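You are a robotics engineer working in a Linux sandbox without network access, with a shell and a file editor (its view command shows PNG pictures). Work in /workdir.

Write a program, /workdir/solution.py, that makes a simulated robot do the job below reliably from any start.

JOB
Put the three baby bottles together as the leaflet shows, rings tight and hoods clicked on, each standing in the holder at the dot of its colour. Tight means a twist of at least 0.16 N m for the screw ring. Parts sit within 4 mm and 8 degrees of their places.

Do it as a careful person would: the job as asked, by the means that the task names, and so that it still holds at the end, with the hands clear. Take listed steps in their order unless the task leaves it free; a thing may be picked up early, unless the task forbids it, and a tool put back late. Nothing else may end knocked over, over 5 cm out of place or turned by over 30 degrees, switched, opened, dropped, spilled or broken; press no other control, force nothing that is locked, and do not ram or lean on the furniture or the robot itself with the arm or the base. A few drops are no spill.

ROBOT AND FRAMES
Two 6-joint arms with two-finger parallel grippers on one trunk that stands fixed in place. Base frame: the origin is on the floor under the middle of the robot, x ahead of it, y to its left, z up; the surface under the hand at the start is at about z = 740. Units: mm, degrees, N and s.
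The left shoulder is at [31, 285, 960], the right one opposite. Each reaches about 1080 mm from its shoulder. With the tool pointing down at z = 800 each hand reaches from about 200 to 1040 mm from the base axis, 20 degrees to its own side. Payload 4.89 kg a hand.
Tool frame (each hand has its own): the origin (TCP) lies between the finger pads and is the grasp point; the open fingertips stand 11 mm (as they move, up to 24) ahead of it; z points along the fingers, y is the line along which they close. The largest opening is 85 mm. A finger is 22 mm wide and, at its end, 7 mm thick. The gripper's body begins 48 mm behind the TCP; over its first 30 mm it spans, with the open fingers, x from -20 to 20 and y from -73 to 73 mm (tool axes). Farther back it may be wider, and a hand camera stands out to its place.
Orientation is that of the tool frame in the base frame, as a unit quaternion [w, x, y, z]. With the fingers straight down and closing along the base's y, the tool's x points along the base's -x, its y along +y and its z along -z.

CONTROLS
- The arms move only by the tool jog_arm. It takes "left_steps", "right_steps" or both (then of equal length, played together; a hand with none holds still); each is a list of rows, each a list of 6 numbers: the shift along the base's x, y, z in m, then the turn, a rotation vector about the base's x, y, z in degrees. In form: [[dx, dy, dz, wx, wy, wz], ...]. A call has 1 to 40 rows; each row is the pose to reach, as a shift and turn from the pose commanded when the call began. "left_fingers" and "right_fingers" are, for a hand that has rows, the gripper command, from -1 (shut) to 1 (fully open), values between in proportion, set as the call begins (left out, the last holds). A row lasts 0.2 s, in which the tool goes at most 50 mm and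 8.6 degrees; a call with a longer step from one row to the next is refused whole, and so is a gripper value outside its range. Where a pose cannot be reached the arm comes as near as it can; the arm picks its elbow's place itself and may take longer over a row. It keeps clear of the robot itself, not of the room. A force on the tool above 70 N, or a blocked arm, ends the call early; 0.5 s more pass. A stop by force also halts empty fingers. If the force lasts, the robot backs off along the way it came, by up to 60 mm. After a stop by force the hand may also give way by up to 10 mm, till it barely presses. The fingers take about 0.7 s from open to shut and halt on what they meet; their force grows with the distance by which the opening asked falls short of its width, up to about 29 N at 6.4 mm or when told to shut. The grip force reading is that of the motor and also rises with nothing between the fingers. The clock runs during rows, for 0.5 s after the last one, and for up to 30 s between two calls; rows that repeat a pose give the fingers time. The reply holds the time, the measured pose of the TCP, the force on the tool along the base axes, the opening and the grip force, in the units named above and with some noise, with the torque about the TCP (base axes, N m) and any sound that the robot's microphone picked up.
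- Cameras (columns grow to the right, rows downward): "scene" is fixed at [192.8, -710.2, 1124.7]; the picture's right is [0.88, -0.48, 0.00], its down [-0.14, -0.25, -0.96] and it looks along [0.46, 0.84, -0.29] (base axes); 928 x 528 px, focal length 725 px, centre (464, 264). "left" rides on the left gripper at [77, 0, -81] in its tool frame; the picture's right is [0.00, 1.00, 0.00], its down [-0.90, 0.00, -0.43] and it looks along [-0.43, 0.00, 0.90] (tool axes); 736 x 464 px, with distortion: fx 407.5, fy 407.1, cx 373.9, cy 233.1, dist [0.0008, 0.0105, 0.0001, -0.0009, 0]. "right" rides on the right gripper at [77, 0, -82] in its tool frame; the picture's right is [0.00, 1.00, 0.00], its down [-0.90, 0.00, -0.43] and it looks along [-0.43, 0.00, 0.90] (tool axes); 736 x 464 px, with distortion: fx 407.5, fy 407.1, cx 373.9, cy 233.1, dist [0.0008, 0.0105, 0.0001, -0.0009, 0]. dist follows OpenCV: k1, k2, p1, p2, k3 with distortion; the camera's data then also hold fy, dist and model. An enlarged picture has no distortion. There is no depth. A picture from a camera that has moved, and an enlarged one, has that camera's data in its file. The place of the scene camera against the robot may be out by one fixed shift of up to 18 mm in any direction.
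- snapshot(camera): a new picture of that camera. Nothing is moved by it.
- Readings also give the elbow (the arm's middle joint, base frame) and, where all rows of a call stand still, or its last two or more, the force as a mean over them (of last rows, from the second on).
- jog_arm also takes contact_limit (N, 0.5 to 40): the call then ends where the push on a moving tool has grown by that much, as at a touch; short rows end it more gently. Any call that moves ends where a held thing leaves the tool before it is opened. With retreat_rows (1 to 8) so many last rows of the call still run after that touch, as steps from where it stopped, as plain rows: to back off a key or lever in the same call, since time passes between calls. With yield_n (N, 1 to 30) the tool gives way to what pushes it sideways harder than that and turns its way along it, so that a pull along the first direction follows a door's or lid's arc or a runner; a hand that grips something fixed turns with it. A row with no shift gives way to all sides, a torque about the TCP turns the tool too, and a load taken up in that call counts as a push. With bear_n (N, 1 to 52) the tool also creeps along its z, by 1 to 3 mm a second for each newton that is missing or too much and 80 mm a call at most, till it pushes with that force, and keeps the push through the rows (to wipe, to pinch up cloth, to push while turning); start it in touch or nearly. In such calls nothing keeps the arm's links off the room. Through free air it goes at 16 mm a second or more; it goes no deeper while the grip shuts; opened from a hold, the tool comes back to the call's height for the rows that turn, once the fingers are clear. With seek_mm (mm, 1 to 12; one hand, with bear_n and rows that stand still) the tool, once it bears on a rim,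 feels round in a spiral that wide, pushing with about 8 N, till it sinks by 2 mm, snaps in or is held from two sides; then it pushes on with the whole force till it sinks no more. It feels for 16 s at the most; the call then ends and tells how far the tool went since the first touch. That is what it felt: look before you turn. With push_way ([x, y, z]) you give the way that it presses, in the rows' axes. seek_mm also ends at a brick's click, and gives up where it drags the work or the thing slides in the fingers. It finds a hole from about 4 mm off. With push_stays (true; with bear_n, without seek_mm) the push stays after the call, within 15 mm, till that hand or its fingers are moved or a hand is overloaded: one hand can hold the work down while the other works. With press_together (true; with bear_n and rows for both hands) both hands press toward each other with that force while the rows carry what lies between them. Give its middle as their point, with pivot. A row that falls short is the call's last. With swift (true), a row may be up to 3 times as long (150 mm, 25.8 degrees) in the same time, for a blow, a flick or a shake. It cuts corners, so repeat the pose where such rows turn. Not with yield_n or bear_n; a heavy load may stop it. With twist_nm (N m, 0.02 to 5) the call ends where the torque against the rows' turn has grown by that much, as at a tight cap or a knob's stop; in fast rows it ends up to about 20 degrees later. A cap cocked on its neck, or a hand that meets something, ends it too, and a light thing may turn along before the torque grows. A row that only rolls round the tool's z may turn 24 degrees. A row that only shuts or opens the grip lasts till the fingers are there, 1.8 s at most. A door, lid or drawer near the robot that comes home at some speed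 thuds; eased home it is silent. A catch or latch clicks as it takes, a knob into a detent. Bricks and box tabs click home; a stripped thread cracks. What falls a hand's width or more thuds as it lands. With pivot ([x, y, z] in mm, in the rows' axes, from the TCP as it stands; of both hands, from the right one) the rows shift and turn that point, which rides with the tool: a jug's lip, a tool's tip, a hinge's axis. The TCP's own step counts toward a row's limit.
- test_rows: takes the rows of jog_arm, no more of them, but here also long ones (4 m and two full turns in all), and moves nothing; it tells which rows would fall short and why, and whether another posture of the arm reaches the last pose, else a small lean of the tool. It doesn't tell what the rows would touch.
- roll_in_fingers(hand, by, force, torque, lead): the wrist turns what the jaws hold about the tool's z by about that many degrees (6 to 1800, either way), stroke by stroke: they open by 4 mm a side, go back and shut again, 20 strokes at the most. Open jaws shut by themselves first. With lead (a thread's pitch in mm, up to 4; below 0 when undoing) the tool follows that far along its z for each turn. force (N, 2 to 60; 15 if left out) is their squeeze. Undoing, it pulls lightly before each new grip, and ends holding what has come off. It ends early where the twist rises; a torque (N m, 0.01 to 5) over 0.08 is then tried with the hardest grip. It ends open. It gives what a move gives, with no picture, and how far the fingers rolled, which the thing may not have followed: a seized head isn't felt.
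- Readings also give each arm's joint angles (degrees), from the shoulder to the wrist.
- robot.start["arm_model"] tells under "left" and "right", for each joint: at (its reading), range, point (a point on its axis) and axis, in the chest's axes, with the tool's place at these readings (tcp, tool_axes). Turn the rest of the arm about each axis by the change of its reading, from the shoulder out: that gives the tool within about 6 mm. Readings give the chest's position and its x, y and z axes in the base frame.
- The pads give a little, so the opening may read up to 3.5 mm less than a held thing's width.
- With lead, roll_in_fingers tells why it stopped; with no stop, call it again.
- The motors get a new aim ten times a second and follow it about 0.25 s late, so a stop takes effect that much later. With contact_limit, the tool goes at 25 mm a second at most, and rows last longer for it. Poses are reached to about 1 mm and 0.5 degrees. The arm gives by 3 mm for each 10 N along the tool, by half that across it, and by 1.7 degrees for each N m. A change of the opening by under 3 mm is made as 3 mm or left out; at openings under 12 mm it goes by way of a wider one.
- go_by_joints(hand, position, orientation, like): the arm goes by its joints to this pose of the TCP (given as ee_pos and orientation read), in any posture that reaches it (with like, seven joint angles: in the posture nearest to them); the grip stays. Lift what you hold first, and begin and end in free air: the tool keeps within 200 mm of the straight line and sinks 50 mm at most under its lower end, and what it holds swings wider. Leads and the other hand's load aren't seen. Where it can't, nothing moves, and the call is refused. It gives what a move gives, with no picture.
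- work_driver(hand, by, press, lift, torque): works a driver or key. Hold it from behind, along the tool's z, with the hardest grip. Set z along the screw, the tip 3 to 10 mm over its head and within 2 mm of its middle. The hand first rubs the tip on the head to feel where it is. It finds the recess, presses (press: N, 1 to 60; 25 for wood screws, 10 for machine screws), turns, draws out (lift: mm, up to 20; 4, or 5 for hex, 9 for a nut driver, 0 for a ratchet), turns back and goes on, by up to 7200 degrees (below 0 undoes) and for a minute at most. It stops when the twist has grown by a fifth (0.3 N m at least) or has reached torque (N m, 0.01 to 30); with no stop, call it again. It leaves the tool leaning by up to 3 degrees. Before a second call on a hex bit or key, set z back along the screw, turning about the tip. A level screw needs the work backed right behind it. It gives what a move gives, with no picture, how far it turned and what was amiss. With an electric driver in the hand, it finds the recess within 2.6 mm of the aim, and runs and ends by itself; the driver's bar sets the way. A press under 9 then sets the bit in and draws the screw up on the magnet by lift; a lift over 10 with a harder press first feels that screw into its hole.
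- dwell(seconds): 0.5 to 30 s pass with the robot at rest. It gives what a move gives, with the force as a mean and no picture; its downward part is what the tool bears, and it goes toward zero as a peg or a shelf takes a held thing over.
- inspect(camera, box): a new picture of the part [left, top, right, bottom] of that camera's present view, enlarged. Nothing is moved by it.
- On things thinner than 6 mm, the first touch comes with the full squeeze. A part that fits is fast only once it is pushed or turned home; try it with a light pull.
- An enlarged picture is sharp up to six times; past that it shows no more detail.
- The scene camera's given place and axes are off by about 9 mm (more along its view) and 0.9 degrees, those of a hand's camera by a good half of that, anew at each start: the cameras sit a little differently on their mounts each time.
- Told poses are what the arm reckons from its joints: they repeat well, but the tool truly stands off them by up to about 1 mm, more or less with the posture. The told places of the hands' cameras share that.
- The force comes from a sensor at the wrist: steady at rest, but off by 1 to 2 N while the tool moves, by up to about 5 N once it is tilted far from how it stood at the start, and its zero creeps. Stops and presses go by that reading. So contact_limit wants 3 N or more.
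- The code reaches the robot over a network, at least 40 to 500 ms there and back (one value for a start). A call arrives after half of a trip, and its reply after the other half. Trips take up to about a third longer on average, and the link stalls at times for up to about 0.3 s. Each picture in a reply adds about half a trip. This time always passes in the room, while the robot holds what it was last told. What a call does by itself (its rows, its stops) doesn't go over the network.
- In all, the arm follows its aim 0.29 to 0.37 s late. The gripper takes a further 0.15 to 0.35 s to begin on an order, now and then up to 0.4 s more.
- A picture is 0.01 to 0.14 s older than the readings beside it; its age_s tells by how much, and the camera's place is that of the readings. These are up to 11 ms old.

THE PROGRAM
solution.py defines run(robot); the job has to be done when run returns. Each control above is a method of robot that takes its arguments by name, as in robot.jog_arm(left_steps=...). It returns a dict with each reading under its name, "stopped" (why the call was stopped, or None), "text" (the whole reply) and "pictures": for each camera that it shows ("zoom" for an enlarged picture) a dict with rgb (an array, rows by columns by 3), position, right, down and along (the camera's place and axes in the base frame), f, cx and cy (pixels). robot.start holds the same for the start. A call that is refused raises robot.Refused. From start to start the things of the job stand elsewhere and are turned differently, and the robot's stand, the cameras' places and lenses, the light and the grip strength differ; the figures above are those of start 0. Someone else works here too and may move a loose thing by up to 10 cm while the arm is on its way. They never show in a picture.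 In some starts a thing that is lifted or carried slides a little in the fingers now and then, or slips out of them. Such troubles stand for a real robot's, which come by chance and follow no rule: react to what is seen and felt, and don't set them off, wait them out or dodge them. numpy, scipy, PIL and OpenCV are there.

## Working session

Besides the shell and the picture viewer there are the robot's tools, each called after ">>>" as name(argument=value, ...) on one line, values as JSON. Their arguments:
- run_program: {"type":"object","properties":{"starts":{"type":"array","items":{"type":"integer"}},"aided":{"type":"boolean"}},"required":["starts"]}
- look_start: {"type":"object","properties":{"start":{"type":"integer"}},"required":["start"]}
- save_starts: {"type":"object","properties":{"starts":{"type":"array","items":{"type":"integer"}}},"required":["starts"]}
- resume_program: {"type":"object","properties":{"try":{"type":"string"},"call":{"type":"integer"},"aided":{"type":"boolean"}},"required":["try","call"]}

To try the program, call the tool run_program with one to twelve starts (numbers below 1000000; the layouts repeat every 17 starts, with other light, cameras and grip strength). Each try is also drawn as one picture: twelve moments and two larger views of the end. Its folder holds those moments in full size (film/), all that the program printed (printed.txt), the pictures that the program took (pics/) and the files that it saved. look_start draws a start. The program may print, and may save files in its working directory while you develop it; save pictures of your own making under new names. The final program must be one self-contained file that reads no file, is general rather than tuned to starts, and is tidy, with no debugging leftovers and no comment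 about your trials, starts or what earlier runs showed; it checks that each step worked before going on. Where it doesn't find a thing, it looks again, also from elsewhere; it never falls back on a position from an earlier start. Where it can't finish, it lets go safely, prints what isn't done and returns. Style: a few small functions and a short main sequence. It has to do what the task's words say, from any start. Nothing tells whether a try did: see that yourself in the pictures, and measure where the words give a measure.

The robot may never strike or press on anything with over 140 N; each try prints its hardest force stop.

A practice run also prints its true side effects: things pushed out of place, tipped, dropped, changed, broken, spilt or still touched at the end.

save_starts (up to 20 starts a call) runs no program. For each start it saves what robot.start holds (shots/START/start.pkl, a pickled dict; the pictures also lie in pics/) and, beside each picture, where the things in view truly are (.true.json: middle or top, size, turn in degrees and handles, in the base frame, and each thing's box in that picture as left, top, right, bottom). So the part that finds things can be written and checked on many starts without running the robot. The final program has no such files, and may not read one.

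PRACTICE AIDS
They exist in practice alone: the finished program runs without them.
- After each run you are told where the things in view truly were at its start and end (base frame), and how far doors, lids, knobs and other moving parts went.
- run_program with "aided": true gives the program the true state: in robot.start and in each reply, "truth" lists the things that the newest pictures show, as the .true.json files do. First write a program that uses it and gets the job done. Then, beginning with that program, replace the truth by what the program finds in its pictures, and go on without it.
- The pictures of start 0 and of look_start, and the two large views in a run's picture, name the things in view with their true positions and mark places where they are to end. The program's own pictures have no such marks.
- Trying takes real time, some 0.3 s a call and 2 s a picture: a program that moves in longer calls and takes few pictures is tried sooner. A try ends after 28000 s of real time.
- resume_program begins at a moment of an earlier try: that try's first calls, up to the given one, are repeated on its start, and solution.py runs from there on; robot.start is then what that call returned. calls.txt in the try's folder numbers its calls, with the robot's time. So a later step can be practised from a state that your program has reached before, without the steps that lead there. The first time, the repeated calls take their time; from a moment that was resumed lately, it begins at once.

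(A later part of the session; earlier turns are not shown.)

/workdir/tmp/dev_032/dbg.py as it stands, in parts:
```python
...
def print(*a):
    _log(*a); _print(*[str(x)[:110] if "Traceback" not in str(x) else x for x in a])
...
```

>>> run_program(starts=[246,247,249,254,255,258,260,263,266,269], aided=true)

```text
start 246: the program ran to its end; ended at 1363 s after 770 calls; force stops 0; side effects: none; picture: runs/033_start246/film.png
truly, at the start (base frame, mm): bottle holder middle [677.0, 151.0, 767.0], turned -92.0 degrees; baby bottle middle [767.0, -32.0, 805.0], turned -98.0 degrees; vent insert middle [633.0, 441.0, 760.0], turned -130.0 degrees; bottle teat middle [609.0, -87.0, 768.0], turned -146.0 degrees; baby bottle middle [825.0, 473.0, 805.0], turned 52.0 degrees; vent insert middle [562.0, 99.0, 760.0], turned -99.0 degrees; bottle teat middle [550.0, -212.0, 763.0], turned 133.0 degrees; baby bottle middle [801.0, -129.0, 805.0], turned -43.0 degrees; vent insert middle [596.0, 383.0, 760.0], turned 132.0 degrees; bottle teat middle [538.0, -97.0, 768.0], turned -158.0 degrees; screw ring middle [722.0, 333.0, 759.0], turned -115.0 degrees; bottle hood middle [688.0, -49.0, 772.0], turned -92.0 degrees; screw ring middle [614.0, -167.0, 759.0], turned 178.0 degrees; bottle hood middle [804.0, 346.0, 772.0], turned -92.0 degrees; screw ring middle [741.0, 462.0, 759.0], turned -123.0 degrees; bottle hood middle [789.0, 185.0, 772.0], turned 83.0 degrees
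truly, at the end (base frame, mm): bottle holder middle [678.0, 153.0, 767.0], turned -92.0 degrees; baby bottle middle [690.0, 239.0, 811.0], turned -72.0 degrees; baby bottle middle [687.0, 153.0, 811.0], turned 34.0 degrees; baby bottle middle [683.0, 67.0, 811.0], turned -61.0 degrees; screw ring middle [690.0, 239.0, 865.0], turned 53.0 degrees; bottle hood middle [690.0, 239.0, 888.0], turned -65.0 degrees; screw ring middle [687.0, 153.0, 865.0], turned -11.0 degrees; bottle hood middle [687.0, 153.0, 888.0], turned -95.0 degrees; screw ring middle [683.0, 67.0, 865.0], turned 51.0 degrees; bottle hood middle [683.0, 67.0, 888.0], turned 13.0 degrees; enamel tray middle [565.0, -655.0, 754.0], turned -90.0 degrees
All three bottles are put together.

start 247: the program ran to its end; ended at 2779 s after 1191 calls; force stops 0; side effects: none; picture: runs/033_start247/film.png
truly, at the start (base frame, mm): bottle holder middle [623.0, 147.0, 767.0], turned -91.0 degrees; baby bottle middle [738.0, 4.0, 805.0], turned -34.0 degrees; vent insert middle [574.0, 497.0, 760.0], turned -18.0 degrees; bottle teat middle [498.0, 152.0, 768.0], turned -41.0 degrees; baby bottle middle [761.0, 456.0, 805.0], turned 163.0 degrees; vent insert middle [478.0, 440.0, 754.0], turned -165.0 degrees; bottle teat middle [602.0, -114.0, 768.0], turned 49.0 degrees; baby bottle middle [773.0, -137.0, 805.0], turned -26.0 degrees; vent insert middle [467.0, 298.0, 755.0], turned -83.0 degrees; bottle teat middle [726.0, -218.0, 763.0], turned -168.0 degrees; screw ring middle [639.0, 366.0, 759.0], turned 12.0 degrees; bottle hood middle [660.0, -23.0, 772.0], turned 91.0 degrees; screw ring middle [610.0, -199.0, 759.0], turned -39.0 degrees; bottle hood middle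 [745.0, 346.0, 772.0], turned -91.0 degrees; screw ring middle [648.0, 483.0, 759.0], turned -126.0 degrees; bottle hood middle [780.0, 247.0, 772.0], turned -128.0 degrees
truly, at the end (base frame, mm): bottle holder middle [625.0, 148.0, 767.0], turned -91.0 degrees; baby bottle middle [635.0, 233.0, 811.0], turned -14.0 degrees; baby bottle middle [634.0, 148.0, 811.0], turned 146.0 degrees; baby bottle middle [633.0, 61.0, 811.0], turned -44.0 degrees; screw ring middle [636.0, 233.0, 865.0], turned -175.0 degrees; bottle hood middle [636.0, 233.0, 888.0], turned 30.0 degrees; screw ring middle [634.0, 148.0, 865.0], turned 131.0 degrees; bottle hood middle [634.0, 148.0, 888.0], turned -92.0 degrees; screw ring middle [633.0, 61.0, 865.0], turned 45.0 degrees; bottle hood middle [633.0, 61.0, 888.0], turned -132.0 degrees; enamel tray middle [515.0, -655.0, 754.0], turned -90.0 degrees
The teal bottle, at its bottle: DROPPED teal bottle; looking again.
The teal bottle, at its vent: the fingers missed the vent; looking again.
The pink bottle, at its teat: DROPPED teat; looking again.
The teal bottle, at its ring: the fingers missed the teal ring; looking again.
The yellow bottle, at its ring: the yellow ring is not seen where it was; looking again.
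The yellow bottle, at its ring: the yellow ring is not seen where it was; looking again.
The yellow bottle, at its ring: no way to take the yellow ring and stand it up; looking again.
The yellow bottle, at its ring: the yellow ring is not seen where it was; looking again.
The yellow bottle, at its ring: the yellow ring is not seen where it was; looking again.
All three bottles are put together.

start 249: the program ran to its end; ended at 1793 s after 852 calls; force stops 0; side effects: none; picture: runs/033_start249/film.png
truly, at the start (base frame, mm): bottle holder middle [714.0, 71.0, 767.0], turned -174.0 degrees; baby bottle middle [772.0, -64.0, 805.0], turned -64.0 degrees; vent insert middle [568.0, 191.0, 760.0], turned -69.0 degrees; bottle teat middle [864.0, -186.0, 763.0], turned 142.0 degrees; baby bottle middle [831.0, 430.0, 805.0], turned -94.0 degrees; vent insert middle [528.0, 393.0, 755.0], turned -65.0 degrees; bottle teat middle [541.0, 60.0, 768.0], turned 175.0 degrees; baby bottle middle [740.0, -205.0, 805.0], turned 64.0 degrees; vent insert middle [670.0, 230.0, 760.0], turned -65.0 degrees; bottle teat middle [565.0, -152.0, 768.0], turned 100.0 degrees; screw ring middle [695.0, 300.0, 759.0], turned -91.0 degrees; bottle hood middle [675.0, -39.0, 772.0], turned -56.0 degrees; screw ring middle [659.0, -217.0, 757.0], turned 74.0 degrees; bottle hood middle [795.0, 340.0, 772.0], turned -90.0 degrees; screw ring middle [716.0, 443.0, 759.0], turned -22.0 degrees; bottle hood middle [840.0, 262.0, 772.0], turned -104.0 degrees
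truly, at the end (base frame, mm): bottle holder middle [715.0, 70.0, 767.0], turned -174.0 degrees; baby bottle middle [802.0, 71.0, 811.0], turned -120.0 degrees; baby bottle middle [716.0, 62.0, 811.0], turned 168.0 degrees; baby bottle middle [631.0, 51.0, 811.0], turned -21.0 degrees; screw ring middle [802.0, 71.0, 865.0], turned 12.0 degrees; bottle hood middle [802.0, 71.0, 888.0], turned -128.0 degrees; screw ring middle [716.0, 62.0, 865.0], turned -168.0 degrees; bottle hood middle [716.0, 62.0, 888.0], turned -174.0 degrees; screw ring middle [631.0, 51.0, 865.0], turned 64.0 degrees; bottle hood middle [631.0, 51.0, 888.0], turned 171.0 degrees; enamel tray middle [565.0, -655.0, 754.0], turned -90.0 degrees
The pink bottle, at its teat: DROPPED teat; looking again.
All three bottles are put together.

start 254: the program ran to its end; ended at 2042 s after 956 calls; force stops 0; side effects: none; picture: runs/033_start254/film.png
truly, at the start (base frame, mm): bottle holder middle [626.0, 90.0, 767.0], turned -90.0 degrees; baby bottle middle [773.0, -86.0, 805.0], turned 60.0 degrees; vent insert middle [491.0, 357.0, 760.0], turned -101.0 degrees; bottle teat middle [523.0, 93.0, 768.0], turned -12.0 degrees; baby bottle middle [893.0, 442.0, 766.0], turned -99.0 degrees; vent insert middle [474.0, 278.0, 750.0], turned 107.0 degrees; bottle teat middle [526.0, -19.0, 768.0], turned 45.0 degrees; baby bottle middle [795.0, -201.0, 805.0], turned -70.0 degrees; vent insert middle [543.0, 153.0, 760.0], turned 14.0 degrees; bottle teat middle [520.0, -247.0, 768.0], turned 136.0 degrees; screw ring middle [645.0, 290.0, 759.0], turned -90.0 degrees; bottle hood middle [660.0, -86.0, 772.0], turned -65.0 degrees; screw ring middle [612.0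, -222.0, 759.0], turned -22.0 degrees; bottle hood middle [786.0, 318.0, 772.0], turned 51.0 degrees; screw ring middle [671.0, 419.0, 759.0], turned 103.0 degrees; bottle hood middle [722.0, 215.0, 772.0], turned 100.0 degrees
truly, at the end (base frame, mm): bottle holder middle [628.0, 91.0, 767.0], turned -89.0 degrees; baby bottle middle [636.0, 178.0, 811.0], turned 64.0 degrees; baby bottle middle [638.0, 92.0, 811.0], turned -150.0 degrees; baby bottle middle [638.0, 4.0, 811.0], turned -69.0 degrees; screw ring middle [636.0, 178.0, 865.0], turned 96.0 degrees; bottle hood middle [636.0, 178.0, 888.0], turned -129.0 degrees; screw ring middle [638.0, 92.0, 865.0], turned 163.0 degrees; bottle hood middle [638.0, 92.0, 888.0], turned 46.0 degrees; screw ring middle [638.0, 4.0, 865.0], turned -83.0 degrees; bottle hood middle [638.0, 4.0, 888.0], turned 110.0 degrees; cross handle middle [515.0, 695.0, 748.0], turned -70.0 degrees; enamel tray middle [515.0, -705.0, 754.0], turned -90.0 degrees; valve shroud middle [600.0, 685.0, 757.0], turned -90.0 degrees
The teal bottle, at its bottle: DROPPED teal bottle; looking again.
The yellow bottle, at its teat: the fingers missed the teat; looking again.
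The pink bottle, at its hood: DROPPED pink hood; looking again.
All three bottles are put together.

start 255: the program ran to its end; ended at 2305 s after 1080 calls; force stops 0; side effects: none; picture: runs/033_start255/film.png
truly, at the start (base frame, mm): bottle holder middle [626.0, 90.0, 767.0], turned -90.0 degrees; baby bottle middle [770.0, -86.0, 805.0], turned -132.0 degrees; vent insert middle [756.0, 453.0, 750.0], turned -101.0 degrees; bottle teat middle [479.0, -213.0, 764.0], turned 156.0 degrees; baby bottle middle [902.0, 424.0, 766.0], turned -90.0 degrees; vent insert middle [477.0, 364.0, 755.0], turned -49.0 degrees; bottle teat middle [524.0, -3.0, 768.0], turned -111.0 degrees; baby bottle middle [783.0, -192.0, 805.0], turned -153.0 degrees; vent insert middle [523.0, 183.0, 760.0], turned 25.0 degrees; bottle teat middle [710.0, -273.0, 764.0], turned -101.0 degrees; screw ring middle [672.0, 305.0, 759.0], turned -52.0 degrees; bottle hood middle [663.0, -91.0, 772.0], turned 25.0 degrees; screw ring middle [595.0, -195.0, 759.0], turned 28.0 degrees; bottle hood middle [745.0, 290.0, 772.0], turned -90.0 degrees; screw ring middle [652.0, 394.0, 759.0], turned -104.0 degrees; bottle hood middle [755.0, 170.0, 772.0], turned 81.0 degrees
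truly, at the end (base frame, mm): bottle holder middle [626.0, 96.0, 767.0], turned -90.0 degrees; baby bottle middle [635.0, 183.0, 811.0], turned -146.0 degrees; baby bottle middle [636.0, 96.0, 811.0], turned 156.0 degrees; baby bottle middle [636.0, 10.0, 811.0], turned -154.0 degrees; screw ring middle [635.0, 183.0, 865.0], turned 136.0 degrees; bottle hood middle [635.0, 183.0, 888.0], turned -40.0 degrees; screw ring middle [636.0, 96.0, 865.0], turned -161.0 degrees; bottle hood middle [636.0, 96.0, 888.0], turned -89.0 degrees; screw ring middle [636.0, 10.0, 865.0], turned 68.0 degrees; bottle hood middle [636.0, 10.0, 888.0], turned 127.0 degrees; enamel tray middle [515.0, -705.0, 754.0], turned -90.0 degrees
The yellow bottle, at its bottle: DROPPED yellow bottle; looking again.
The yellow bottle, at its bottle: DROPPED yellow bottle; looking again.
The pink bottle, at its bottle: DROPPED pink bottle; looking again.
The teal bottle, at its vent: DROPPED vent; looking again.
The yellow bottle, at its vent: DROPPED vent; looking again.
All three bottles are put together.

start 258: the program ran to its end; ended at 1647 s after 893 calls; force stops 0; side effects: none; picture: runs/033_start258/film.png
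truly, at the start (base frame, mm): bottle holder middle [728.0, 109.0, 767.0], turned 13.0 degrees; baby bottle middle [835.0, -62.0, 805.0], turned 4.0 degrees; vent insert middle [585.0, 312.0, 760.0], turned 119.0 degrees; bottle teat middle [641.0, -9.0, 768.0], turned 60.0 degrees; baby bottle middle [953.0, 471.0, 766.0], turned 99.0 degrees; vent insert middle [549.0, 169.0, 760.0], turned 132.0 degrees; bottle teat middle [649.0, -80.0, 768.0], turned 172.0 degrees; baby bottle middle [836.0, -171.0, 805.0], turned -62.0 degrees; vent insert middle [778.0, 441.0, 760.0], turned 45.0 degrees; bottle teat middle [564.0, -21.0, 768.0], turned 164.0 degrees; screw ring middle [676.0, 295.0, 759.0], turned -3.0 degrees; bottle hood middle [729.0, -84.0, 772.0], turned -114.0 degrees; screw ring middle [679.0, -202.0, 759.0], turned -166.0 degrees; bottle hood middle [828.0, 325.0, 772.0], turned 39.0 degrees; screw ring middle [672.0, 451.0, 759.0], turned -159.0 degrees; bottle hood middle [775.0, 230.0, 772.0], turned 92.0 degrees
truly, at the end (base frame, mm): bottle holder middle [728.0, 110.0, 767.0], turned 13.0 degrees; baby bottle middle [641.0, 99.0, 811.0], turned 90.0 degrees; baby bottle middle [726.0, 118.0, 811.0], turned 54.0 degrees; baby bottle middle [1074.0, -198.0, 766.0], turned -178.0 degrees; vent insert middle [778.0, 441.0, 760.0], turned 45.0 degrees; bottle teat middle [564.0, -21.0, 768.0], turned 164.0 degrees; screw ring middle [641.0, 99.0, 865.0], turned -81.0 degrees; bottle hood middle [641.0, 99.0, 888.0], turned -30.0 degrees; screw ring middle [726.0, 118.0, 865.0], turned 108.0 degrees; bottle hood middle [726.0, 118.0, 888.0], turned 148.0 degrees; screw ring middle [672.0, 451.0, 759.0], turned -159.0 degrees; bottle hood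 middle [775.0, 230.0, 772.0], turned 92.0 degrees; enamel tray middle [565.0, -655.0, 754.0], turned -90.0 degrees
The pink bottle, at its bottle: DROPPED pink bottle; looking again.
The pink bottle, at its bottle: the pink bottle cannot be looked at; looking again.
The pink bottle, at its bottle: the pink bottle cannot be looked at; looking again.
The pink bottle, at its bottle: the pink bottle cannot be looked at; looking again.
The pink bottle, at its bottle: the pink bottle cannot be looked at; looking again.
The pink bottle, at its bottle: the pink bottle cannot be looked at; looking again.
The pink bottle, at its bottle: the pink bottle cannot be looked at; looking again.
The pink bottle, at its bottle: the pink bottle cannot be looked at; looking again.
The pink bottle, at its bottle: the pink bottle cannot be looked at; looking again.
The teal bottle, at its ring: DROPPED teal ring; looking again.
Not done: bottle (pink), vent (pink), teat (pink), ring (pink), hood (pink)

start 260: the program ran to its end; ended at 2262 s after 1201 calls; force stops 0; side effects: baby bottle1 was dropped, not set down; baby bottle0 was dropped, not set down; picture: runs/033_start260/film.png
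truly, at the start (base frame, mm): bottle holder middle [676.0, 140.0, 767.0], turned -90.0 degrees; baby bottle middle [784.0, -38.0, 805.0], turned 14.0 degrees; vent insert middle [561.0, 239.0, 760.0], turned 162.0 degrees; bottle teat middle [597.0, 1.0, 768.0], turned -86.0 degrees; baby bottle middle [944.0, 378.0, 766.0], turned 92.0 degrees; vent insert middle [528.0, 455.0, 755.0], turned 11.0 degrees; bottle teat middle [616.0, -150.0, 768.0], turned -128.0 degrees; baby bottle middle [772.0, -182.0, 805.0], turned 87.0 degrees; vent insert middle [563.0, 326.0, 760.0], turned -177.0 degrees; bottle teat middle [568.0, -221.0, 764.0], turned -7.0 degrees; screw ring middle [687.0, 350.0, 759.0], turned -169.0 degrees; bottle hood middle [695.0, -60.0, 772.0], turned -90.0 degrees; screw ring middle [660.0, -217.0, 757.0], turned 6.0 degrees; bottle hood middle [805.0, 369.0, 772.0], turned -91.0 degrees; screw ring middle [676.0, 482.0, 759.0], turned -9.0 degrees; bottle hood middle [835.0, 230.0, 772.0], turned -123.0 degrees
truly, at the end (base frame, mm): bottle holder middle [678.0, 139.0, 767.0], turned -90.0 degrees; baby bottle middle [686.0, 225.0, 811.0], turned 44.0 degrees; baby bottle middle [688.0, 140.0, 811.0], turned 29.0 degrees; baby bottle middle [687.0, 53.0, 811.0], turned 72.0 degrees; screw ring middle [686.0, 225.0, 865.0], turned 17.0 degrees; bottle hood middle [686.0, 225.0, 888.0], turned -46.0 degrees; screw ring middle [688.0, 140.0, 865.0], turned 141.0 degrees; bottle hood middle [688.0, 140.0, 888.0], turned -95.0 degrees; screw ring middle [687.0, 53.0, 865.0], turned 161.0 degrees; bottle hood middle [687.0, 53.0, 888.0], turned -133.0 degrees; enamel tray middle [565.0, -655.0, 754.0], turned -90.0 degrees
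The teal bottle, at its bottle: DROPPED teal bottle; looking again.
The yellow bottle, at its bottle: DROPPED yellow bottle; looking again.
The yellow bottle, at its bottle: DROPPED yellow bottle; looking again.
The yellow bottle, at its bottle: DROPPED yellow bottle; looking again.
The yellow bottle, at its bottle: DROPPED yellow bottle; looking again.
The yellow bottle, at its ring: the left fingers met something on their way; looking again.
All three bottles are put together.

start 263: the program ran to its end; ended at 2027 s after 1063 calls; force stops 0; side effects: none; picture: runs/033_start263/film.png
truly, at the start (base frame, mm): bottle holder middle [677.0, 151.0, 767.0], turned -92.0 degrees; baby bottle middle [767.0, -32.0, 805.0], turned -98.0 degrees; vent insert middle [633.0, 441.0, 760.0], turned -130.0 degrees; bottle teat middle [609.0, -87.0, 768.0], turned -146.0 degrees; baby bottle middle [825.0, 473.0, 805.0], turned 52.0 degrees; vent insert middle [562.0, 99.0, 760.0], turned -99.0 degrees; bottle teat middle [550.0, -212.0, 763.0], turned 133.0 degrees; baby bottle middle [801.0, -129.0, 805.0], turned -43.0 degrees; vent insert middle [596.0, 383.0, 760.0], turned 132.0 degrees; bottle teat middle [538.0, -97.0, 768.0], turned -158.0 degrees; screw ring middle [722.0, 333.0, 759.0], turned -115.0 degrees; bottle hood middle [688.0, -49.0, 772.0], turned -92.0 degrees; screw ring middle [614.0, -167.0, 759.0], turned 178.0 degrees; bottle hood middle [804.0, 346.0, 772.0], turned -92.0 degrees; screw ring middle [741.0, 462.0, 759.0], turned -123.0 degrees; bottle hood middle [789.0, 185.0, 772.0], turned 83.0 degrees
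truly, at the end (base frame, mm): bottle holder middle [643.0, 183.0, 767.0], turned -92.0 degrees; baby bottle middle [655.0, 268.0, 811.0], turned -71.0 degrees; baby bottle middle [652.0, 181.0, 811.0], turned 35.0 degrees; baby bottle middle [649.0, 96.0, 811.0], turned -60.0 degrees; screw ring middle [655.0, 268.0, 865.0], turned 69.0 degrees; bottle hood middle [655.0, 268.0, 888.0], turned -74.0 degrees; screw ring middle [652.0, 181.0, 865.0], turned -36.0 degrees; bottle hood middle [652.0, 181.0, 888.0], turned -96.0 degrees; screw ring middle [649.0, 96.0, 865.0], turned 48.0 degrees; bottle hood middle [649.0, 96.0, 888.0], turned 79.0 degrees; enamel tray middle [565.0, -655.0, 754.0], turned -90.0 degrees
The teal bottle, at its bottle: the holder is not where it was; looking again.
The pink bottle, at its vent: DROPPED vent; looking again.
The pink bottle, at its teat: DROPPED teat; looking again.
The yellow bottle, at its ring: DROPPED yellow ring; looking again.
The yellow bottle, at its ring: the yellow ring is not where it was; looking again.
All three bottles are put together.

start 266: the program ran to its end; ended at 2205 s after 1220 calls; force stops 0; side effects: none; picture: runs/033_start266/film.png
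truly, at the start (base frame, mm): bottle holder middle [714.0, 71.0, 767.0], turned -174.0 degrees; baby bottle middle [772.0, -64.0, 805.0], turned -64.0 degrees; vent insert middle [568.0, 191.0, 760.0], turned -69.0 degrees; bottle teat middle [864.0, -186.0, 763.0], turned 142.0 degrees; baby bottle middle [831.0, 430.0, 805.0], turned -94.0 degrees; vent insert middle [528.0, 393.0, 755.0], turned -65.0 degrees; bottle teat middle [541.0, 60.0, 768.0], turned 175.0 degrees; baby bottle middle [740.0, -205.0, 805.0], turned 64.0 degrees; vent insert middle [670.0, 230.0, 760.0], turned -65.0 degrees; bottle teat middle [565.0, -152.0, 768.0], turned 100.0 degrees; screw ring middle [695.0, 300.0, 759.0], turned -91.0 degrees; bottle hood middle [675.0, -39.0, 772.0], turned -56.0 degrees; screw ring middle [659.0, -217.0, 757.0], turned 74.0 degrees; bottle hood middle [795.0, 340.0, 772.0], turned -90.0 degrees; screw ring middle [716.0, 443.0, 759.0], turned -22.0 degrees; bottle hood middle [840.0, 262.0, 772.0], turned -104.0 degrees
truly, at the end (base frame, mm): bottle holder middle [712.0, 71.0, 767.0], turned -175.0 degrees; baby bottle middle [800.0, 70.0, 811.0], turned -120.0 degrees; baby bottle middle [713.0, 62.0, 811.0], turned 167.0 degrees; baby bottle middle [628.0, 54.0, 811.0], turned -22.0 degrees; screw ring middle [800.0, 70.0, 865.0], turned 13.0 degrees; bottle hood middle [800.0, 70.0, 888.0], turned -131.0 degrees; screw ring middle [713.0, 62.0, 865.0], turned -168.0 degrees; bottle hood middle [713.0, 62.0, 888.0], turned -173.0 degrees; screw ring middle [628.0, 54.0, 865.0], turned 64.0 degrees; bottle hood middle [628.0, 54.0, 888.0], turned 170.0 degrees; enamel tray middle [565.0, -655.0, 754.0], turned -90.0 degrees; cross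 handle middle [565.0, 745.0, 748.0], turned -70.0 degrees
The yellow bottle, at its vent: DROPPED vent; looking again.
The pink bottle, at its vent: DROPPED vent; looking again.
The teal bottle, at its ring: the teal ring would not go onto its seat; looking again.
All three bottles are put together.

start 269: the program ran to its end; ended at 2227 s after 1258 calls; force stops 0; side effects: none; picture: runs/033_start269/film.png
truly, at the start (base frame, mm): bottle holder middle [676.0, 40.0, 767.0], turned -90.0 degrees; baby bottle middle [790.0, -121.0, 805.0], turned -136.0 degrees; vent insert middle [558.0, 37.0, 760.0], turned 138.0 degrees; bottle teat middle [712.0, -263.0, 768.0], turned 92.0 degrees; baby bottle middle [805.0, 359.0, 805.0], turned 5.0 degrees; vent insert middle [576.0, 413.0, 755.0], turned 0.0 degrees; bottle teat middle [523.0, -289.0, 763.0], turned -82.0 degrees; baby bottle middle [821.0, -293.0, 805.0], turned 37.0 degrees; vent insert middle [579.0, 182.0, 760.0], turned 43.0 degrees; bottle teat middle [548.0, -96.0, 768.0], turned 49.0 degrees; screw ring middle [673.0, 242.0, 759.0], turned -17.0 degrees; bottle hood middle [681.0, -181.0, 772.0], turned -64.0 degrees; screw ring middle [656.0, -267.0, 759.0], turned 176.0 degrees; bottle hood middle [795.0, 240.0, 772.0], turned -90.0 degrees; screw ring middle [721.0, 345.0, 759.0], turned 56.0 degrees; bottle hood middle [839.0, 57.0, 772.0], turned 103.0 degrees
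truly, at the end (base frame, mm): bottle holder middle [676.0, 40.0, 767.0], turned -90.0 degrees; baby bottle middle [686.0, 127.0, 811.0], turned -151.0 degrees; baby bottle middle [686.0, 39.0, 811.0], turned 5.0 degrees; bottle teat middle [686.0, -46.0, 886.0], turned -136.0 degrees; baby bottle middle [686.0, -46.0, 811.0], turned 36.0 degrees; screw ring middle [686.0, 127.0, 865.0], turned 170.0 degrees; bottle hood middle [686.0, 127.0, 888.0], turned -75.0 degrees; screw ring middle [686.0, 39.0, 865.0], turned -1.0 degrees; bottle hood middle [686.0, 39.0, 888.0], turned -90.0 degrees; screw ring middle [686.0, -46.0, 865.0], turned -118.0 degrees; bottle hood middle [745.0, 64.0, 772.0], turned 48.0 degrees; cross handle middle [565.0, 645.0, 748.0], turned -70.0 degrees; valve shroud middle [650.0, 635.0, 757.0], turned -90.0 degrees; index cap middle [575.0, 730.0, 746.0], turned -90.0 degrees
The yellow bottle, at its vent: DROPPED vent; looking again.
The pink bottle, at its vent: the fingers missed the vent; looking again.
The pink bottle, at its vent: DROPPED vent; looking again.
The teal bottle, at its teat: DROPPED teat; looking again.
The teal bottle, at its teat: DROPPED teat; looking again.
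The pink bottle, at its teat: the right arm was stopped in row 7 (right hand): the held thing left the tool; t
The pink bottle, at its hood: DROPPED pink hood; looking again.
The pink bottle, at its hood: no way to take the pink hood and stand it up; looking again.
The pink bottle, at its hood: no way to take the pink hood and stand it up; looking again.
The pink bottle, at its hood: no way to take the pink hood and stand it up; looking again.
The pink bottle, at its hood: no way to take the pink hood and stand it up; looking again.
The pink bottle, at its hood: no way to take the pink hood and stand it up; looking again.
Not done: hood (pink)
```

```bash
cd /workdir; n=$(grep -n 'do_step  ring teal' runs/033_start247/log.txt | head -1 | cut -d: -f1); tail -n +$n runs/033_start247/log.txt | grep -E 'yellow ring|!!|H\[.*leaflet' | grep -v '= examine' | cut -c1-200 | head -60
```

```text
 585 1352.6    !! take the fingers missed the teal ring
 585 1352.6   !! do_step the fingers missed the teal ring
 619 1412.2  H[635.7 147.4 756. ] -0.75 [[624.0, 147.0, 767.0]] leaflet [836. 143. 740.]
 619 1412.2      <yellow ring [ 612.7 -204.5  736.5] t9 s0.72 [err [  1.7  -4.6 -13.6] true tilt 0]>
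 696 1611.0   examine  <yellow ring [ 612.7 -204.5  736.5] t9 s0.72 [err [  1.7  -4.6 -13.6] true tilt 0]>
 706 1636.1      study <yellow ring [ 607.6 -201.1  744.9] t3 s0.77 [err [-2.  -1.9 -5.1] true tilt 0]> snug 0.38
 706 1636.1   plan_move  <yellow ring [ 607.6 -201.1  744.9] t3 s0.77 [err [-2.  -1.9 -5.1] true tilt 0]> 
 706 1636.1   = plan_move (<right h8 lean-20 op68 m-1 tilt18> <right h8 lean-20 op68 m4 tilt20> <yellow ring [752.4  38.3 750. ] t0 s0.00 [err [ 117.4 -193.7 -106. ] true tilt 0]>) cpu 5.1
 706 1636.1   take  <yellow ring [ 607.6 -201.1  744.9] t3 s0.77 [err [-2.  -1.9 -5.1] true tilt 0]> <right h8 lean-20 op68 m-1 tilt18>
 710 1652.4      seen <yellow ring [ 610.9 -194.5  744.9] t3 s0.87 [err [ 1.3  4.7 -5.1] true tilt 0]> snug 0.29 shift [3.3 6.6 0. ] REJECT
 710 1652.4    !! take the yellow ring is not seen where it was
 710 1652.4   !! do_step the yellow ring is not seen where it was
 710 1652.4  The yellow bottle, at its ring: the yellow ring is not seen where it was; looking again.
 740 1707.5  H[635.9 146.9 756. ] -0.88 [[624.0, 147.0, 767.0]] leaflet [836. 143. 740.]
 740 1707.5      <yellow ring [ 613.5 -204.5  736. ] t6 s0.72 [err [  2.7  -4.9 -14.1] true tilt 0]>
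 740 1707.5   examine  <yellow ring [ 613.5 -204.5  736. ] t6 s0.72 [err [  2.7  -4.9 -14.1] true tilt 0]>
 749 1733.2      study <yellow ring [ 607.9 -201.3  745.2] t3 s0.76 [err [-1.8 -2.  -4.9] true tilt 0]> snug 0.39
 749 1733.2   plan_move  <yellow ring [ 607.9 -201.3  745.2] t3 s0.76 [err [-1.8 -2.  -4.9] true tilt 0]> 
 749 1733.2   = plan_move (<right h8 lean-20 op68 m1 tilt18> <right h8 lean-20 op68 m4 tilt20> <yellow ring [551.2 -59.2 750. ] t0 s0.00 [err [-58.8 139.8   0. ] true tilt 0]>) cpu 4.0
 749 1733.2   take  <yellow ring [ 607.9 -201.3  745.2] t3 s0.76 [err [-1.8 -2.  -4.9] true tilt 0]> <right h8 lean-20 op68 m1 tilt18>
 753 1748.6      seen <yellow ring [ 611.3 -193.3  745.2] t3 s0.87 [err [ 1.7  5.9 -4.9] true tilt 0]> snug 0.43 shift [3.4 8.  0. ] REJECT
 753 1748.6    !! take the yellow ring is not seen where it was
 753 1748.6   !! do_step the yellow ring is not seen where it was
 753 1748.6  The yellow bottle, at its ring: the yellow ring is not seen where it was; looking again.
 782 1801.3  H[635.9 147.1 756. ] -0.86 [[624.0, 147.0, 767.0]] leaflet [836. 143. 740.]
 782 1801.3      <yellow ring [ 616.4 -205.4  734.7] t11 s0.73 [err [  4.9  -5.7 -15.5] true tilt 0]>
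 782 1801.3   examine  <yellow ring [ 616.4 -205.4  734.7] t11 s0.73 [err [  4.9  -5.7 -15.5] true tilt 0]>
 791 1825.9      study <yellow ring [ 608.6 -202.2  745. ] t3 s0.77 [err [-1.2 -2.7 -5. ] true tilt 0]> snug 0.41
 791 1825.9   plan_move  <yellow ring [ 608.6 -202.2  745. ] t3 s0.77 [err [-1.2 -2.7 -5. ] true tilt 0]> 
 791 1825.9   !! do_step no way to take the yellow ring and stand it up
 791 1825.9  The yellow bottle, at its ring: no way to take the yellow ring and stand it up; looking again.
 820 1886.6  H[635.9 147.  756. ] -0.86 [[624.0, 147.0, 767.0]] leaflet [836. 143. 740.]
 820 1886.6      <yellow ring [ 610.7 -203.3  737.4] t7 s0.68 [err [ -0.2  -3.6 -12.6] true tilt 0]>
 820 1886.6   examine  <yellow ring [ 610.7 -203.3  737.4] t7 s0.68 [err [ -0.2  -3.6 -12.6] true tilt 0]>
 829 1912.0      study <yellow ring [ 607.9 -201.1  745.3] t2 s0.78 [err [-1.7 -1.9 -4.7] true tilt 0]> snug 0.38
 829 1912.0   plan_move  <yellow ring [ 607.9 -201.1  745.3] t2 s0.78 [err [-1.7 -1.9 -4.7] true tilt 0]> 
 829 1912.0   = plan_move (<right h8 lean-20 op68 m-1 tilt18> <right h8 lean-20 op68 m4 tilt20> <yellow ring [551.2 -59.2 750. ] t0 s0.00 [err [-58.8 139.8   0. ] true tilt 0]>) cpu 2.3
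 829 1912.0   take  <yellow ring [ 607.9 -201.1  745.3] t2 s0.78 [err [-1.7 -1.9 -4.7] true tilt 0]> <right h8 lean-20 op68 m-1 tilt18>
 833 1925.3      seen <yellow ring [ 611.5 -194.4  745.3] t2 s0.83 [err [ 1.9  4.8 -4.7] true tilt 0]> snug 0.28 shift [3.6 6.7 0. ] REJECT
 833 1925.3    !! take the yellow ring is not seen where it was
 833 1925.3   !! do_step the yellow ring is not seen where it was
 833 1925.3  The yellow bottle, at its ring: the yellow ring is not seen where it was; looking again.
 862 1977.7  H[636.  146.8 756. ] -0.86 [[624.0, 147.0, 767.0]] leaflet [836. 143. 740.]
 862 1977.7      <yellow ring [ 610.4 -203.2  737.5] t8 s0.66 [err [ -0.5  -3.3 -12.6] true tilt 0]>
 862 1977.7   examine  <yellow ring [ 610.4 -203.2  737.5] t8 s0.66 [err [ -0.5  -3.3 -12.6] true tilt 0]>
 871 2003.3      study <yellow ring [ 607.8 -201.   744.6] t3 s0.77 [err [-1.8 -1.9 -5.4] true tilt 0]> snug 0.38
 871 2003.3   plan_move  <yellow ring [ 607.8 -201.   744.6] t3 s0.77 [err [-1.8 -1.9 -5.4] true tilt 0]> 
 871 2003.3   = plan_move (<right h8 lean-20 op68 m0 tilt19> <right h8 lean-20 op68 m4 tilt20> <yellow ring [551.2 -59.2 750. ] t0 s0.00 [err [-58.8 139.8   0. ] true tilt 0]>) cpu 2.2
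 871 2003.3   take  <yellow ring [ 607.8 -201.   744.6] t3 s0.77 [err [-1.8 -1.9 -5.4] true tilt 0]> <right h8 lean-20 op68 m0 tilt19>
 875 2016.7      seen <yellow ring [ 610.9 -192.9  744.6] t3 s0.88 [err [ 1.3  6.3 -5.4] true tilt 0]> snug 0.33 shift [3.1 8.2 0. ] REJECT
 875 2016.7    !! take the yellow ring is not seen where it was
 875 2016.7   !! do_step the yellow ring is not seen where it was
 875 2016.7  The yellow bottle, at its ring: the yellow ring is not seen where it was; looking again.
 904 2070.8  H[635.8 146.9 756. ] -0.85 [[624.0, 147.0, 767.0]] leaflet [836. 143. 740.]
 904 2070.8      <yellow ring [ 610.  -202.9  738.3] t6 s0.69 [err [ -0.8  -3.2 -11.8] true tilt 0]>
 904 2070.8   examine  <yellow ring [ 610.  -202.9  738.3] t6 s0.69 [err [ -0.8  -3.2 -11.8] true tilt 0]>
 913 2092.5      study <yellow ring [ 610.7 -199.3  751.1] t0 s0.82 [err [ 0.7 -0.3  1.1] true tilt 0]> snug 0.70
 913 2092.5   take  <yellow ring [ 610.7 -199.3  750. ] t0 s0.82 [err [ 0.7 -0.3  0. ] true tilt 0]> <right h6 lean0 op68 m9 tilt0>
 917 2103.2      seen <yellow ring [ 611.4 -199.1  750. ] t0 s0.62 [err [ 1.4 -0.1  0. ] true tilt 0]> snug 0.72 shift [0.7 0.2 0. ] 
 928 2130.1   lower_rigid right <yellow ring [634.2 146.  861. ] t0 s0.00 [err [ -0.8 -86.    5. ] true tilt 0]>
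```

```bash
cd /workdir; n=$(grep -n 'do_step  ring teal' runs/033_start266/log.txt | head -1 | cut -d: -f1); tail -n +$n runs/033_start266/log.txt | grep -v 'stopped in row' | grep -v '      <'| cut -c1-170 | head -75 | awk 'NR<20 || NR>30'; echo; n=$(grep -n 'DROP <pink hood' runs/033_start269/log.txt | head -1 | cut -d: -f1); tail -n +$n runs/033_start269/log.txt | cut -c1-200 | head -22
```

```text
 604 1082.0  do_step  ring teal
 604 1082.0   examine  <teal ring [691.9 301.9 751.2] t4 s0.99 [err [-2.5  1.8  1.2] true tilt 0]>
 613 1099.3      study <teal ring [693.7 301.2 751.2] t2 s0.97 [err [-1.5  1.   1.2] true tilt 0]> snug 0.56
 613 1099.3   = examine <teal ring [693.5 301.  750. ] t0 s0.97 [err [-1.5  1.   0. ] true tilt 0]> 
 613 1099.3   take  <teal ring [693.5 301.  750. ] t0 s0.97 [err [-1.5  1.   0. ] true tilt 0]> <left h6 lean0 op68 m9 tilt0>
 616 1106.6      seen <teal ring [694.2 300.2 750. ] t0 s0.99 [err [-0.8  0.2  0. ] true tilt 0]> snug 0.73 shift [ 0.7 -0.8  0. ] 
 619 1113.1      approach left [694.2 300.2 773.3] short None off [-0.3  0.2  0.1] F [-0.4 -0.2 -1.3]
 620 1115.3      fingers left 0 -> 50.0 31.9 F [-0.4 -0.4 -1.4]
 622 1118.8   = take left 
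 626 1125.9       H[710.9  62.1 756. ] -84.22 dots 3
 626 1125.9     seen <teat [795.8  70.6 868. ] t0 s0.83 [err [-2.2  0.6  0. ] true tilt 0]> snug 0.45 shift [-0.6 -0.2  0. ] 
 626 1125.9   lower_rigid left <teal ring [795.8  70.6 861. ] t0 s0.00 [err [ -3.2   1.6 -94. ] true tilt 0]>
 628 1131.3      approach left [795.8  70.9 884.5] short 9.60 off [-0.1 -0.2  9.6] F [-0.1 -0.1 -0.9]
 631 1135.3      approach left [795.8  70.9 884.5] short 9.70 off [0.3 0.5 9.7] F [-0.2 -0.2 -0.9]
 634 1139.1      approach left [794.6  72.  884.5] short 10.00 off [ 0.2 -0.4 10. ] F [-0.3 -0.1 -1.4]
 637 1143.0      approach left [795.9  69.3 884.5] short 9.70 off [-0.2 -0.1  9.7] F [-0.7 -0.2 -0.6]
 640 1146.9      approach left [796.2  71.5 884.5] short 9.80 off [ 0.4 -0.5  9.8] F [-0.4 -0.3 -1. ]
 643 1150.8      approach left [794.2  70.7 884.5] short 9.80 off [-0.5  0.1  9.8] F [-0.1  0.3 -0.4]
 646 1154.5      approach left [797.1  70.  884.5] short 9.70 off [ 0.  -0.3  9.7] F [-0.5 -0.1 -0.8]
 682 1201.5      approach left [800.9  74.1 884.5] short 9.80 off [-0.4 -0.3  9.8] F [-0.3 -0.3 -1.3]
 685 1205.4      approach left [795.4  73.1 884.5] short 10.10 off [-0.2 -0.2 10.1] F [-0.6 -0.1 -1.3]
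 688 1209.3      approach left [800.1  70.1 884.5] short 10.40 off [ 0.2  0.  10.4] F [-0.4 -0.4 -1.6]
 691 1213.2      approach left [798.7  75.5 884.5] short 9.60 off [0.3 0.2 9.6] F [-0.4  0.3 -1.3]
 692 1214.3    !! lower_rigid the teal ring would not go onto its seat
 692 1214.3   !! do_step the teal ring would not go onto its seat
 692 1214.3  The teal bottle, at its ring: the teal ring would not go onto its seat; looking again.
 692 1214.3  clear_hands 
 692 1214.3   put_away  left
 712 1249.3    put_down left <left h6 lean0 op68 m9 tilt0> <teal ring [720.3 214.6 750. ] t0 s0.00 [err [   4.3 -228.4    0. ] true tilt 0]>
 717 1263.8       approach left [720.  214.6 773.5] short -0.10 off [ 0.2  0.3 -0.1] F [-0.5 -0.3 -0.7]
 720 1268.1    = put_down <teal ring [720.3 214.6 750. ] t0 s0.00 [err [-0.7  0.6  0. ] true tilt 0]> 
 723 1273.7  survey 
 750 1305.7   check_bottle  teal True
 750 1305.7   check_bottle  yellow True
 750 1305.7   check_bottle  pink True
 750 1305.7  H[710.   63.4 756. ] -84.18 [[712.0, 71.0, 767.0]] leaflet [884. 143. 740.]
 750 1305.7  built {'teal': ['bottle', 'vent', 'teat'], 'yellow': ['bottle', 'vent', 'teat'], 'pink': ['bottle', 'vent', 'teat']}
 750 1305.7  do_step  ring teal
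 750 1305.7   examine  <teal ring [718.8 215.7 750.5] t4 s1.00 [err [-1.7  1.9  0.4] true tilt 0]>
 756 1322.7      study <teal ring [719.1 214.9 750.8] t1 s0.99 [err [-1.8  0.9  0.8] true tilt 0]> snug 0.70
 756 1322.7   = examine <teal ring [719.2 214.9 750. ] t0 s0.99 [err [-1.8  0.9  0. ] true tilt 0]> 
 756 1322.7   take  <teal ring [719.2 214.9 750. ] t0 s0.99 [err [-1.8  0.9  0. ] true tilt 0]> <left h6 lean0 op68 m9 tilt0>
 759 1326.4      seen <teal ring [720.1 214.8 750. ] t0 s0.99 [err [-0.9  0.8  0. ] true tilt 0]> snug 0.70 shift [ 0.9 -0.2  0. ] 
 762 1332.8      approach left [720.1 214.8 773.3] short None off [ 0.1 -0.1  0. ] F [-0.5 -0.4 -1.6]
 763 1334.9      fingers left 0 -> 50.0 31.1 F [-0.6 -0.3 -1.4]
 765 1338.5   = take left 
 769 1344.8       H[710.7  62.2 756. ] -84.22 dots 3
 769 1344.8     seen <teat [796.9  70.3 868. ] t0 s0.83 [err [-2.1  0.3  0. ] true tilt 0]> snug 0.51 shift [ 0.6 -0.6  0. ] 
 769 1344.8   lower_rigid left <teal ring [796.9  70.3 861. ] t0 s0.00 [err [  0.9  -0.7 -95. ] true tilt 1]>
 771 1350.3      approach left [796.9  70.1 884.2] short 9.50 off [0.7 0.1 9.5] F [-0.8 -0.2 -0.5]
 774 1354.3      approach left [796.9  70.1 884.2] short 9.70 off [-0.3 -0.3  9.7] F [-0.5 -0.4 -0.6]
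 777 1358.2      approach left [795.8  71.2 884.2] short 9.90 off [ 0.3 -0.2  9.9] F [-0.8 -0.1 -1. ]
 780 1362.0      approach left [797.   68.5 884.2] short 9.80 off [ 0.1 -0.1  9.8] F [-0.8 -0.3 -1.6]
 783 1365.9      approach left [797.4  70.6 884.2] short 9.80 off [-0.4  0.5  9.8] F [-0.8 -0.6 -1. ]
 786 1369.8      approach left [795.3  69.9 884.2] short 10.00 off [-0.   0.6 10. ] F [-0.9 -0.1 -0.4]
 789 1373.7      approach left [798.2  69.2 884.2] short 9.60 off [-0.1  0.2  9.6] F [-0.6 -0.4 -0.8]
 792 1377.6      approach left [796.8  70.8 884.2] short 9.70 off [-0.3  0.5  9.7] F [-0.6 -0.7 -0.6]
 795 1381.5      approach left [796.1  68.7 884.2] short 9.60 off [ 0.5 -0.8  9.6] F [-0.9 -0.2 -0.8]
 798 1386.4      approach left [798.5  70.5 884.2] short 0.20 off [-0.1  0.4  0.2] F [-0.5 -0.7 -0.9]
 799 1386.4        H[711.2  62.2 756. ] -84.25 dots 3
 803 1391.3     seen <teal ring [797.6  71.7 861. ] t0 s0.99 [err [-2.4  1.7  0. ] true tilt 0]> snug 0.55 shift [0.6 1.4 0. ] 
 803 1391.3   make_room_to_screw  teal
 803 1391.3   = make_room_to_screw (<right h58 lean-65 op68 m-13 tilt65> <left h6 lean0 op62 m-13 tilt0>) 
 803 1391.3   steady_bottle  teal <right h58 lean-65 op68 m-13 tilt65>
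tail: invalid number of lines: ‘+’
```

```bash
cd /workdir; cat > tmp/probes.py <<'E'
import re,glob,collections
st=collections.defaultdict(list)
for f in sorted(glob.glob('/workdir/runs/0[23][0-9]_start*/log.txt')):
    if f.split('/')[3][:3] not in ('021','024','029','031','032','033'): continue
    cur=None
    for l in open(f):
        m=re.search(r'lower_rigid (\w+) <(?:\w+ )?(\w+) ',l)
        if m and '!!' not in l: cur=(m.group(2),[],f.split('/')[3]); st[m.group(2)].append(cur); continue
        m=re.search(r'approach \w+ \[(.*?)\] short (\S+) off \[(.*?)\]',l)
        if m and cur: cur[1].append((m.group(2),m.group(1),m.group(3))); continue
        if cur and ('H[' in l or '!!' in l or 'seen' in l): cur=None
for k,v in st.items():
    print(k,len(v),sorted(collections.Counter(len(x[1]) for x in v).items()))
    for x in v:
        if len(x[1])>=5: print('   ',x[2],' '.join(s[0][:4] for s in x[1]))
E
python tmp/probes.py; grep -l seek_mm runs/*/*.txt tmp/*.py dev/*.py 2>/dev/null | head; grep -n 'DROP' runs/033_start269/log.txt | cut -c1-160; tail -14 runs/033_start269/log.txt | cut -c1-200; ls runs/033_start247/fit_07*
```

```text
bottle 207 [(0, 5), (1, 130), (2, 34), (3, 10), (4, 7), (5, 6), (6, 9), (7, 4), (8, 1), (22, 1)]
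    021_start103 24.2 24.5 25.1 24.2 26.2 -0.1
    021_start104 26.2 25.7 27.2 24.0 24.7 0.00
    021_start104 24.5 24.8 24.6 25.6 25.8 0.10
    021_start112 24.7 24.2 25.8 25.1 25.6 25.9 0.00
    021_start124 23.8 23.3 24.6 24.2 0.10
    024_start152 24.5 24.0 24.4 24.2 24.9 24.2 24.1 25.1 24.0 25.4 25.5 25.0 23.5 23.7 25.0 23.4 24.4 24.0 23.9 24.1 24.3 24.1
    024_start170 24.2 23.6 24.7 24.5 -0.2
    024_start175 23.9 24.7 24.1 25.2 24.6 0.10
    024_start179 24.9 24.9 24.4 25.1 -0.1
    024_start183 24.0 23.5 25.1 24.0 24.6 25.1 -0.3
    029_start173 23.7 23.7 25.1 25.3 24.0 23.7 24.5 0.20
    029_start175 24.1 24.8 24.0 25.2 24.4 -0.1
    029_start175 24.7 24.9 24.7 24.3 24.3 24.7 -0.1
    031_start205 30.7 31.3 31.8 31.1 31.3 6.10
    031_start209 25.3 24.2 25.9 25.3 0.10
    031_start220 24.7 24.5 24.6 24.4 0.20
    031_start224 24.0 23.9 23.8 24.6 23.8 -0.2
    032_start231 24.5 24.1 24.9 24.7 24.3 25.5 0.30
    032_start231 23.6 24.7 24.5 23.7 23.6 -0.0
    032_start245 23.6 23.9 23.4 25.4 -0.1
    033_start266 24.7 24.3 24.3 24.3 25.0 0.10
vent 203 [(0, 1), (1, 202)]
ring 204 [(0, 1), (1, 170), (2, 21), (3, 4), (4, 1), (5, 1), (6, 2), (7, 1), (10, 1), (15, 1), (22, 1)]
    024_start181 8.80 8.40 9.60 8.90 -0.1
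    024_start181 9.30 9.40 8.90 9.50 8.50 0.60
    029_start198 7.90 8.60 9.70 8.60 7.60 -0.4
    029_start201 9.70 8.40 8.90 9.00 9.30 9.20 -0.6
    033_start266 9.60 9.70 10.0 9.70 9.80 9.80 9.70 9.60 9.60 9.60 9.80 9.60 9.50 9.90 9.60 9.60 9.70 8.90 9.80 10.1 10.4 9.60
    033_start266 9.50 9.70 9.90 9.80 9.80 10.0 9.60 9.70 9.60 0.20
    033_start266 9.40 9.80 9.90 9.60 9.60 9.70 9.50 9.60 9.60 9.40 9.70 9.70 9.60 9.80 -0.2
100: 235  402.6   DROP vent [558.4  36.2 875.2]
102: 237  405.6   !! do_step DROPPED vent
103: 237  405.6  The yellow bottle, at its vent: DROPPED vent; looking again.
190: 385  653.8   DROP vent [570.2 217.7 887.2]
192: 387  656.5   !! do_step DROPPED vent
193: 387  656.5  The pink bottle, at its vent: DROPPED vent; looking again.
236: 461  783.0   DROP teat [610.2   2.9 945.9]
238: 463  786.5   !! do_step DROPPED teat
239: 463  786.5  The teal bottle, at its teat: DROPPED teat; looking again.
265: 512  867.9   DROP teat [ 712.8 -248.3  913.3]
267: 514  870.8   !! do_step DROPPED teat
268: 514  870.8  The teal bottle, at its teat: DROPPED teat; looking again.
570:1077 1944.2   DROP pink hood [709.8 -30.2 974.2]
572:1079 1946.9   !! do_step DROPPED pink hood
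573:1079 1946.9  The pink bottle, at its hood: DROPPED pink hood; looking again.
1249 2201.5   check_bottle  pink True
1249 2201.5  H[688.1  40.2 756. ] 0.20 [[676.0, 40.0, 767.0]] leaflet [892.  24. 740.]
1249 2201.5      <pink hood [753.8  65.2 755.3] t23 s0.86 [err [3.9 8.7 3.9] true tilt 109]>
1249 2201.5  built {'teal': ['bottle', 'vent', 'teat', 'ring', 'hood'], 'yellow': ['bottle', 'vent', 'teat', 'ring', 'hood'], 'pink': ['bottle', 'vent', 'teat', 'ring']}
1249 2201.5  do_step  hood pink
1249 2201.5   examine  <pink hood [753.8  65.2 755.3] t23 s0.86 [err [3.9 8.7 3.9] true tilt 109]>
1256 2217.6      study <pink hood [746.6  85.3 779.7] t109 s1.00 [err [0.5 0.  0.3] true tilt 109]> snug 0.78
1256 2217.6   = examine <pink hood [746.6  85.3 779.7] t109 s1.00 [err [0.5 0.  0.3] true tilt 109]> cpu 2.3
1256 2217.6   plan_move  <pink hood [746.6  85.3 779.7] t109 s1.00 [err [0.5 0.  0.3] true tilt 109]> 
1256 2217.6   !! do_step no way to take the pink hood and stand it up
1256 2217.6  The pink bottle, at its hood: no way to take the pink hood and stand it up; looking again.
1256 2217.6  clear_hands 
1258 2227.1  Not done: hood (pink)
1258 2227.1  END cpu 166
runs/033_start247/fit_0706_068_study.jpg
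runs/033_start247/fit_0706_069_study.jpg
runs/033_start247/fit_0710_070_refind.jpg
runs/033_start247/fit_0749_071_study.jpg
runs/033_start247/fit_0749_072_study.jpg
runs/033_start247/fit_0753_073_refind.jpg
runs/033_start247/fit_0791_074_study.jpg
runs/033_start247/fit_0791_075_study.jpg
```

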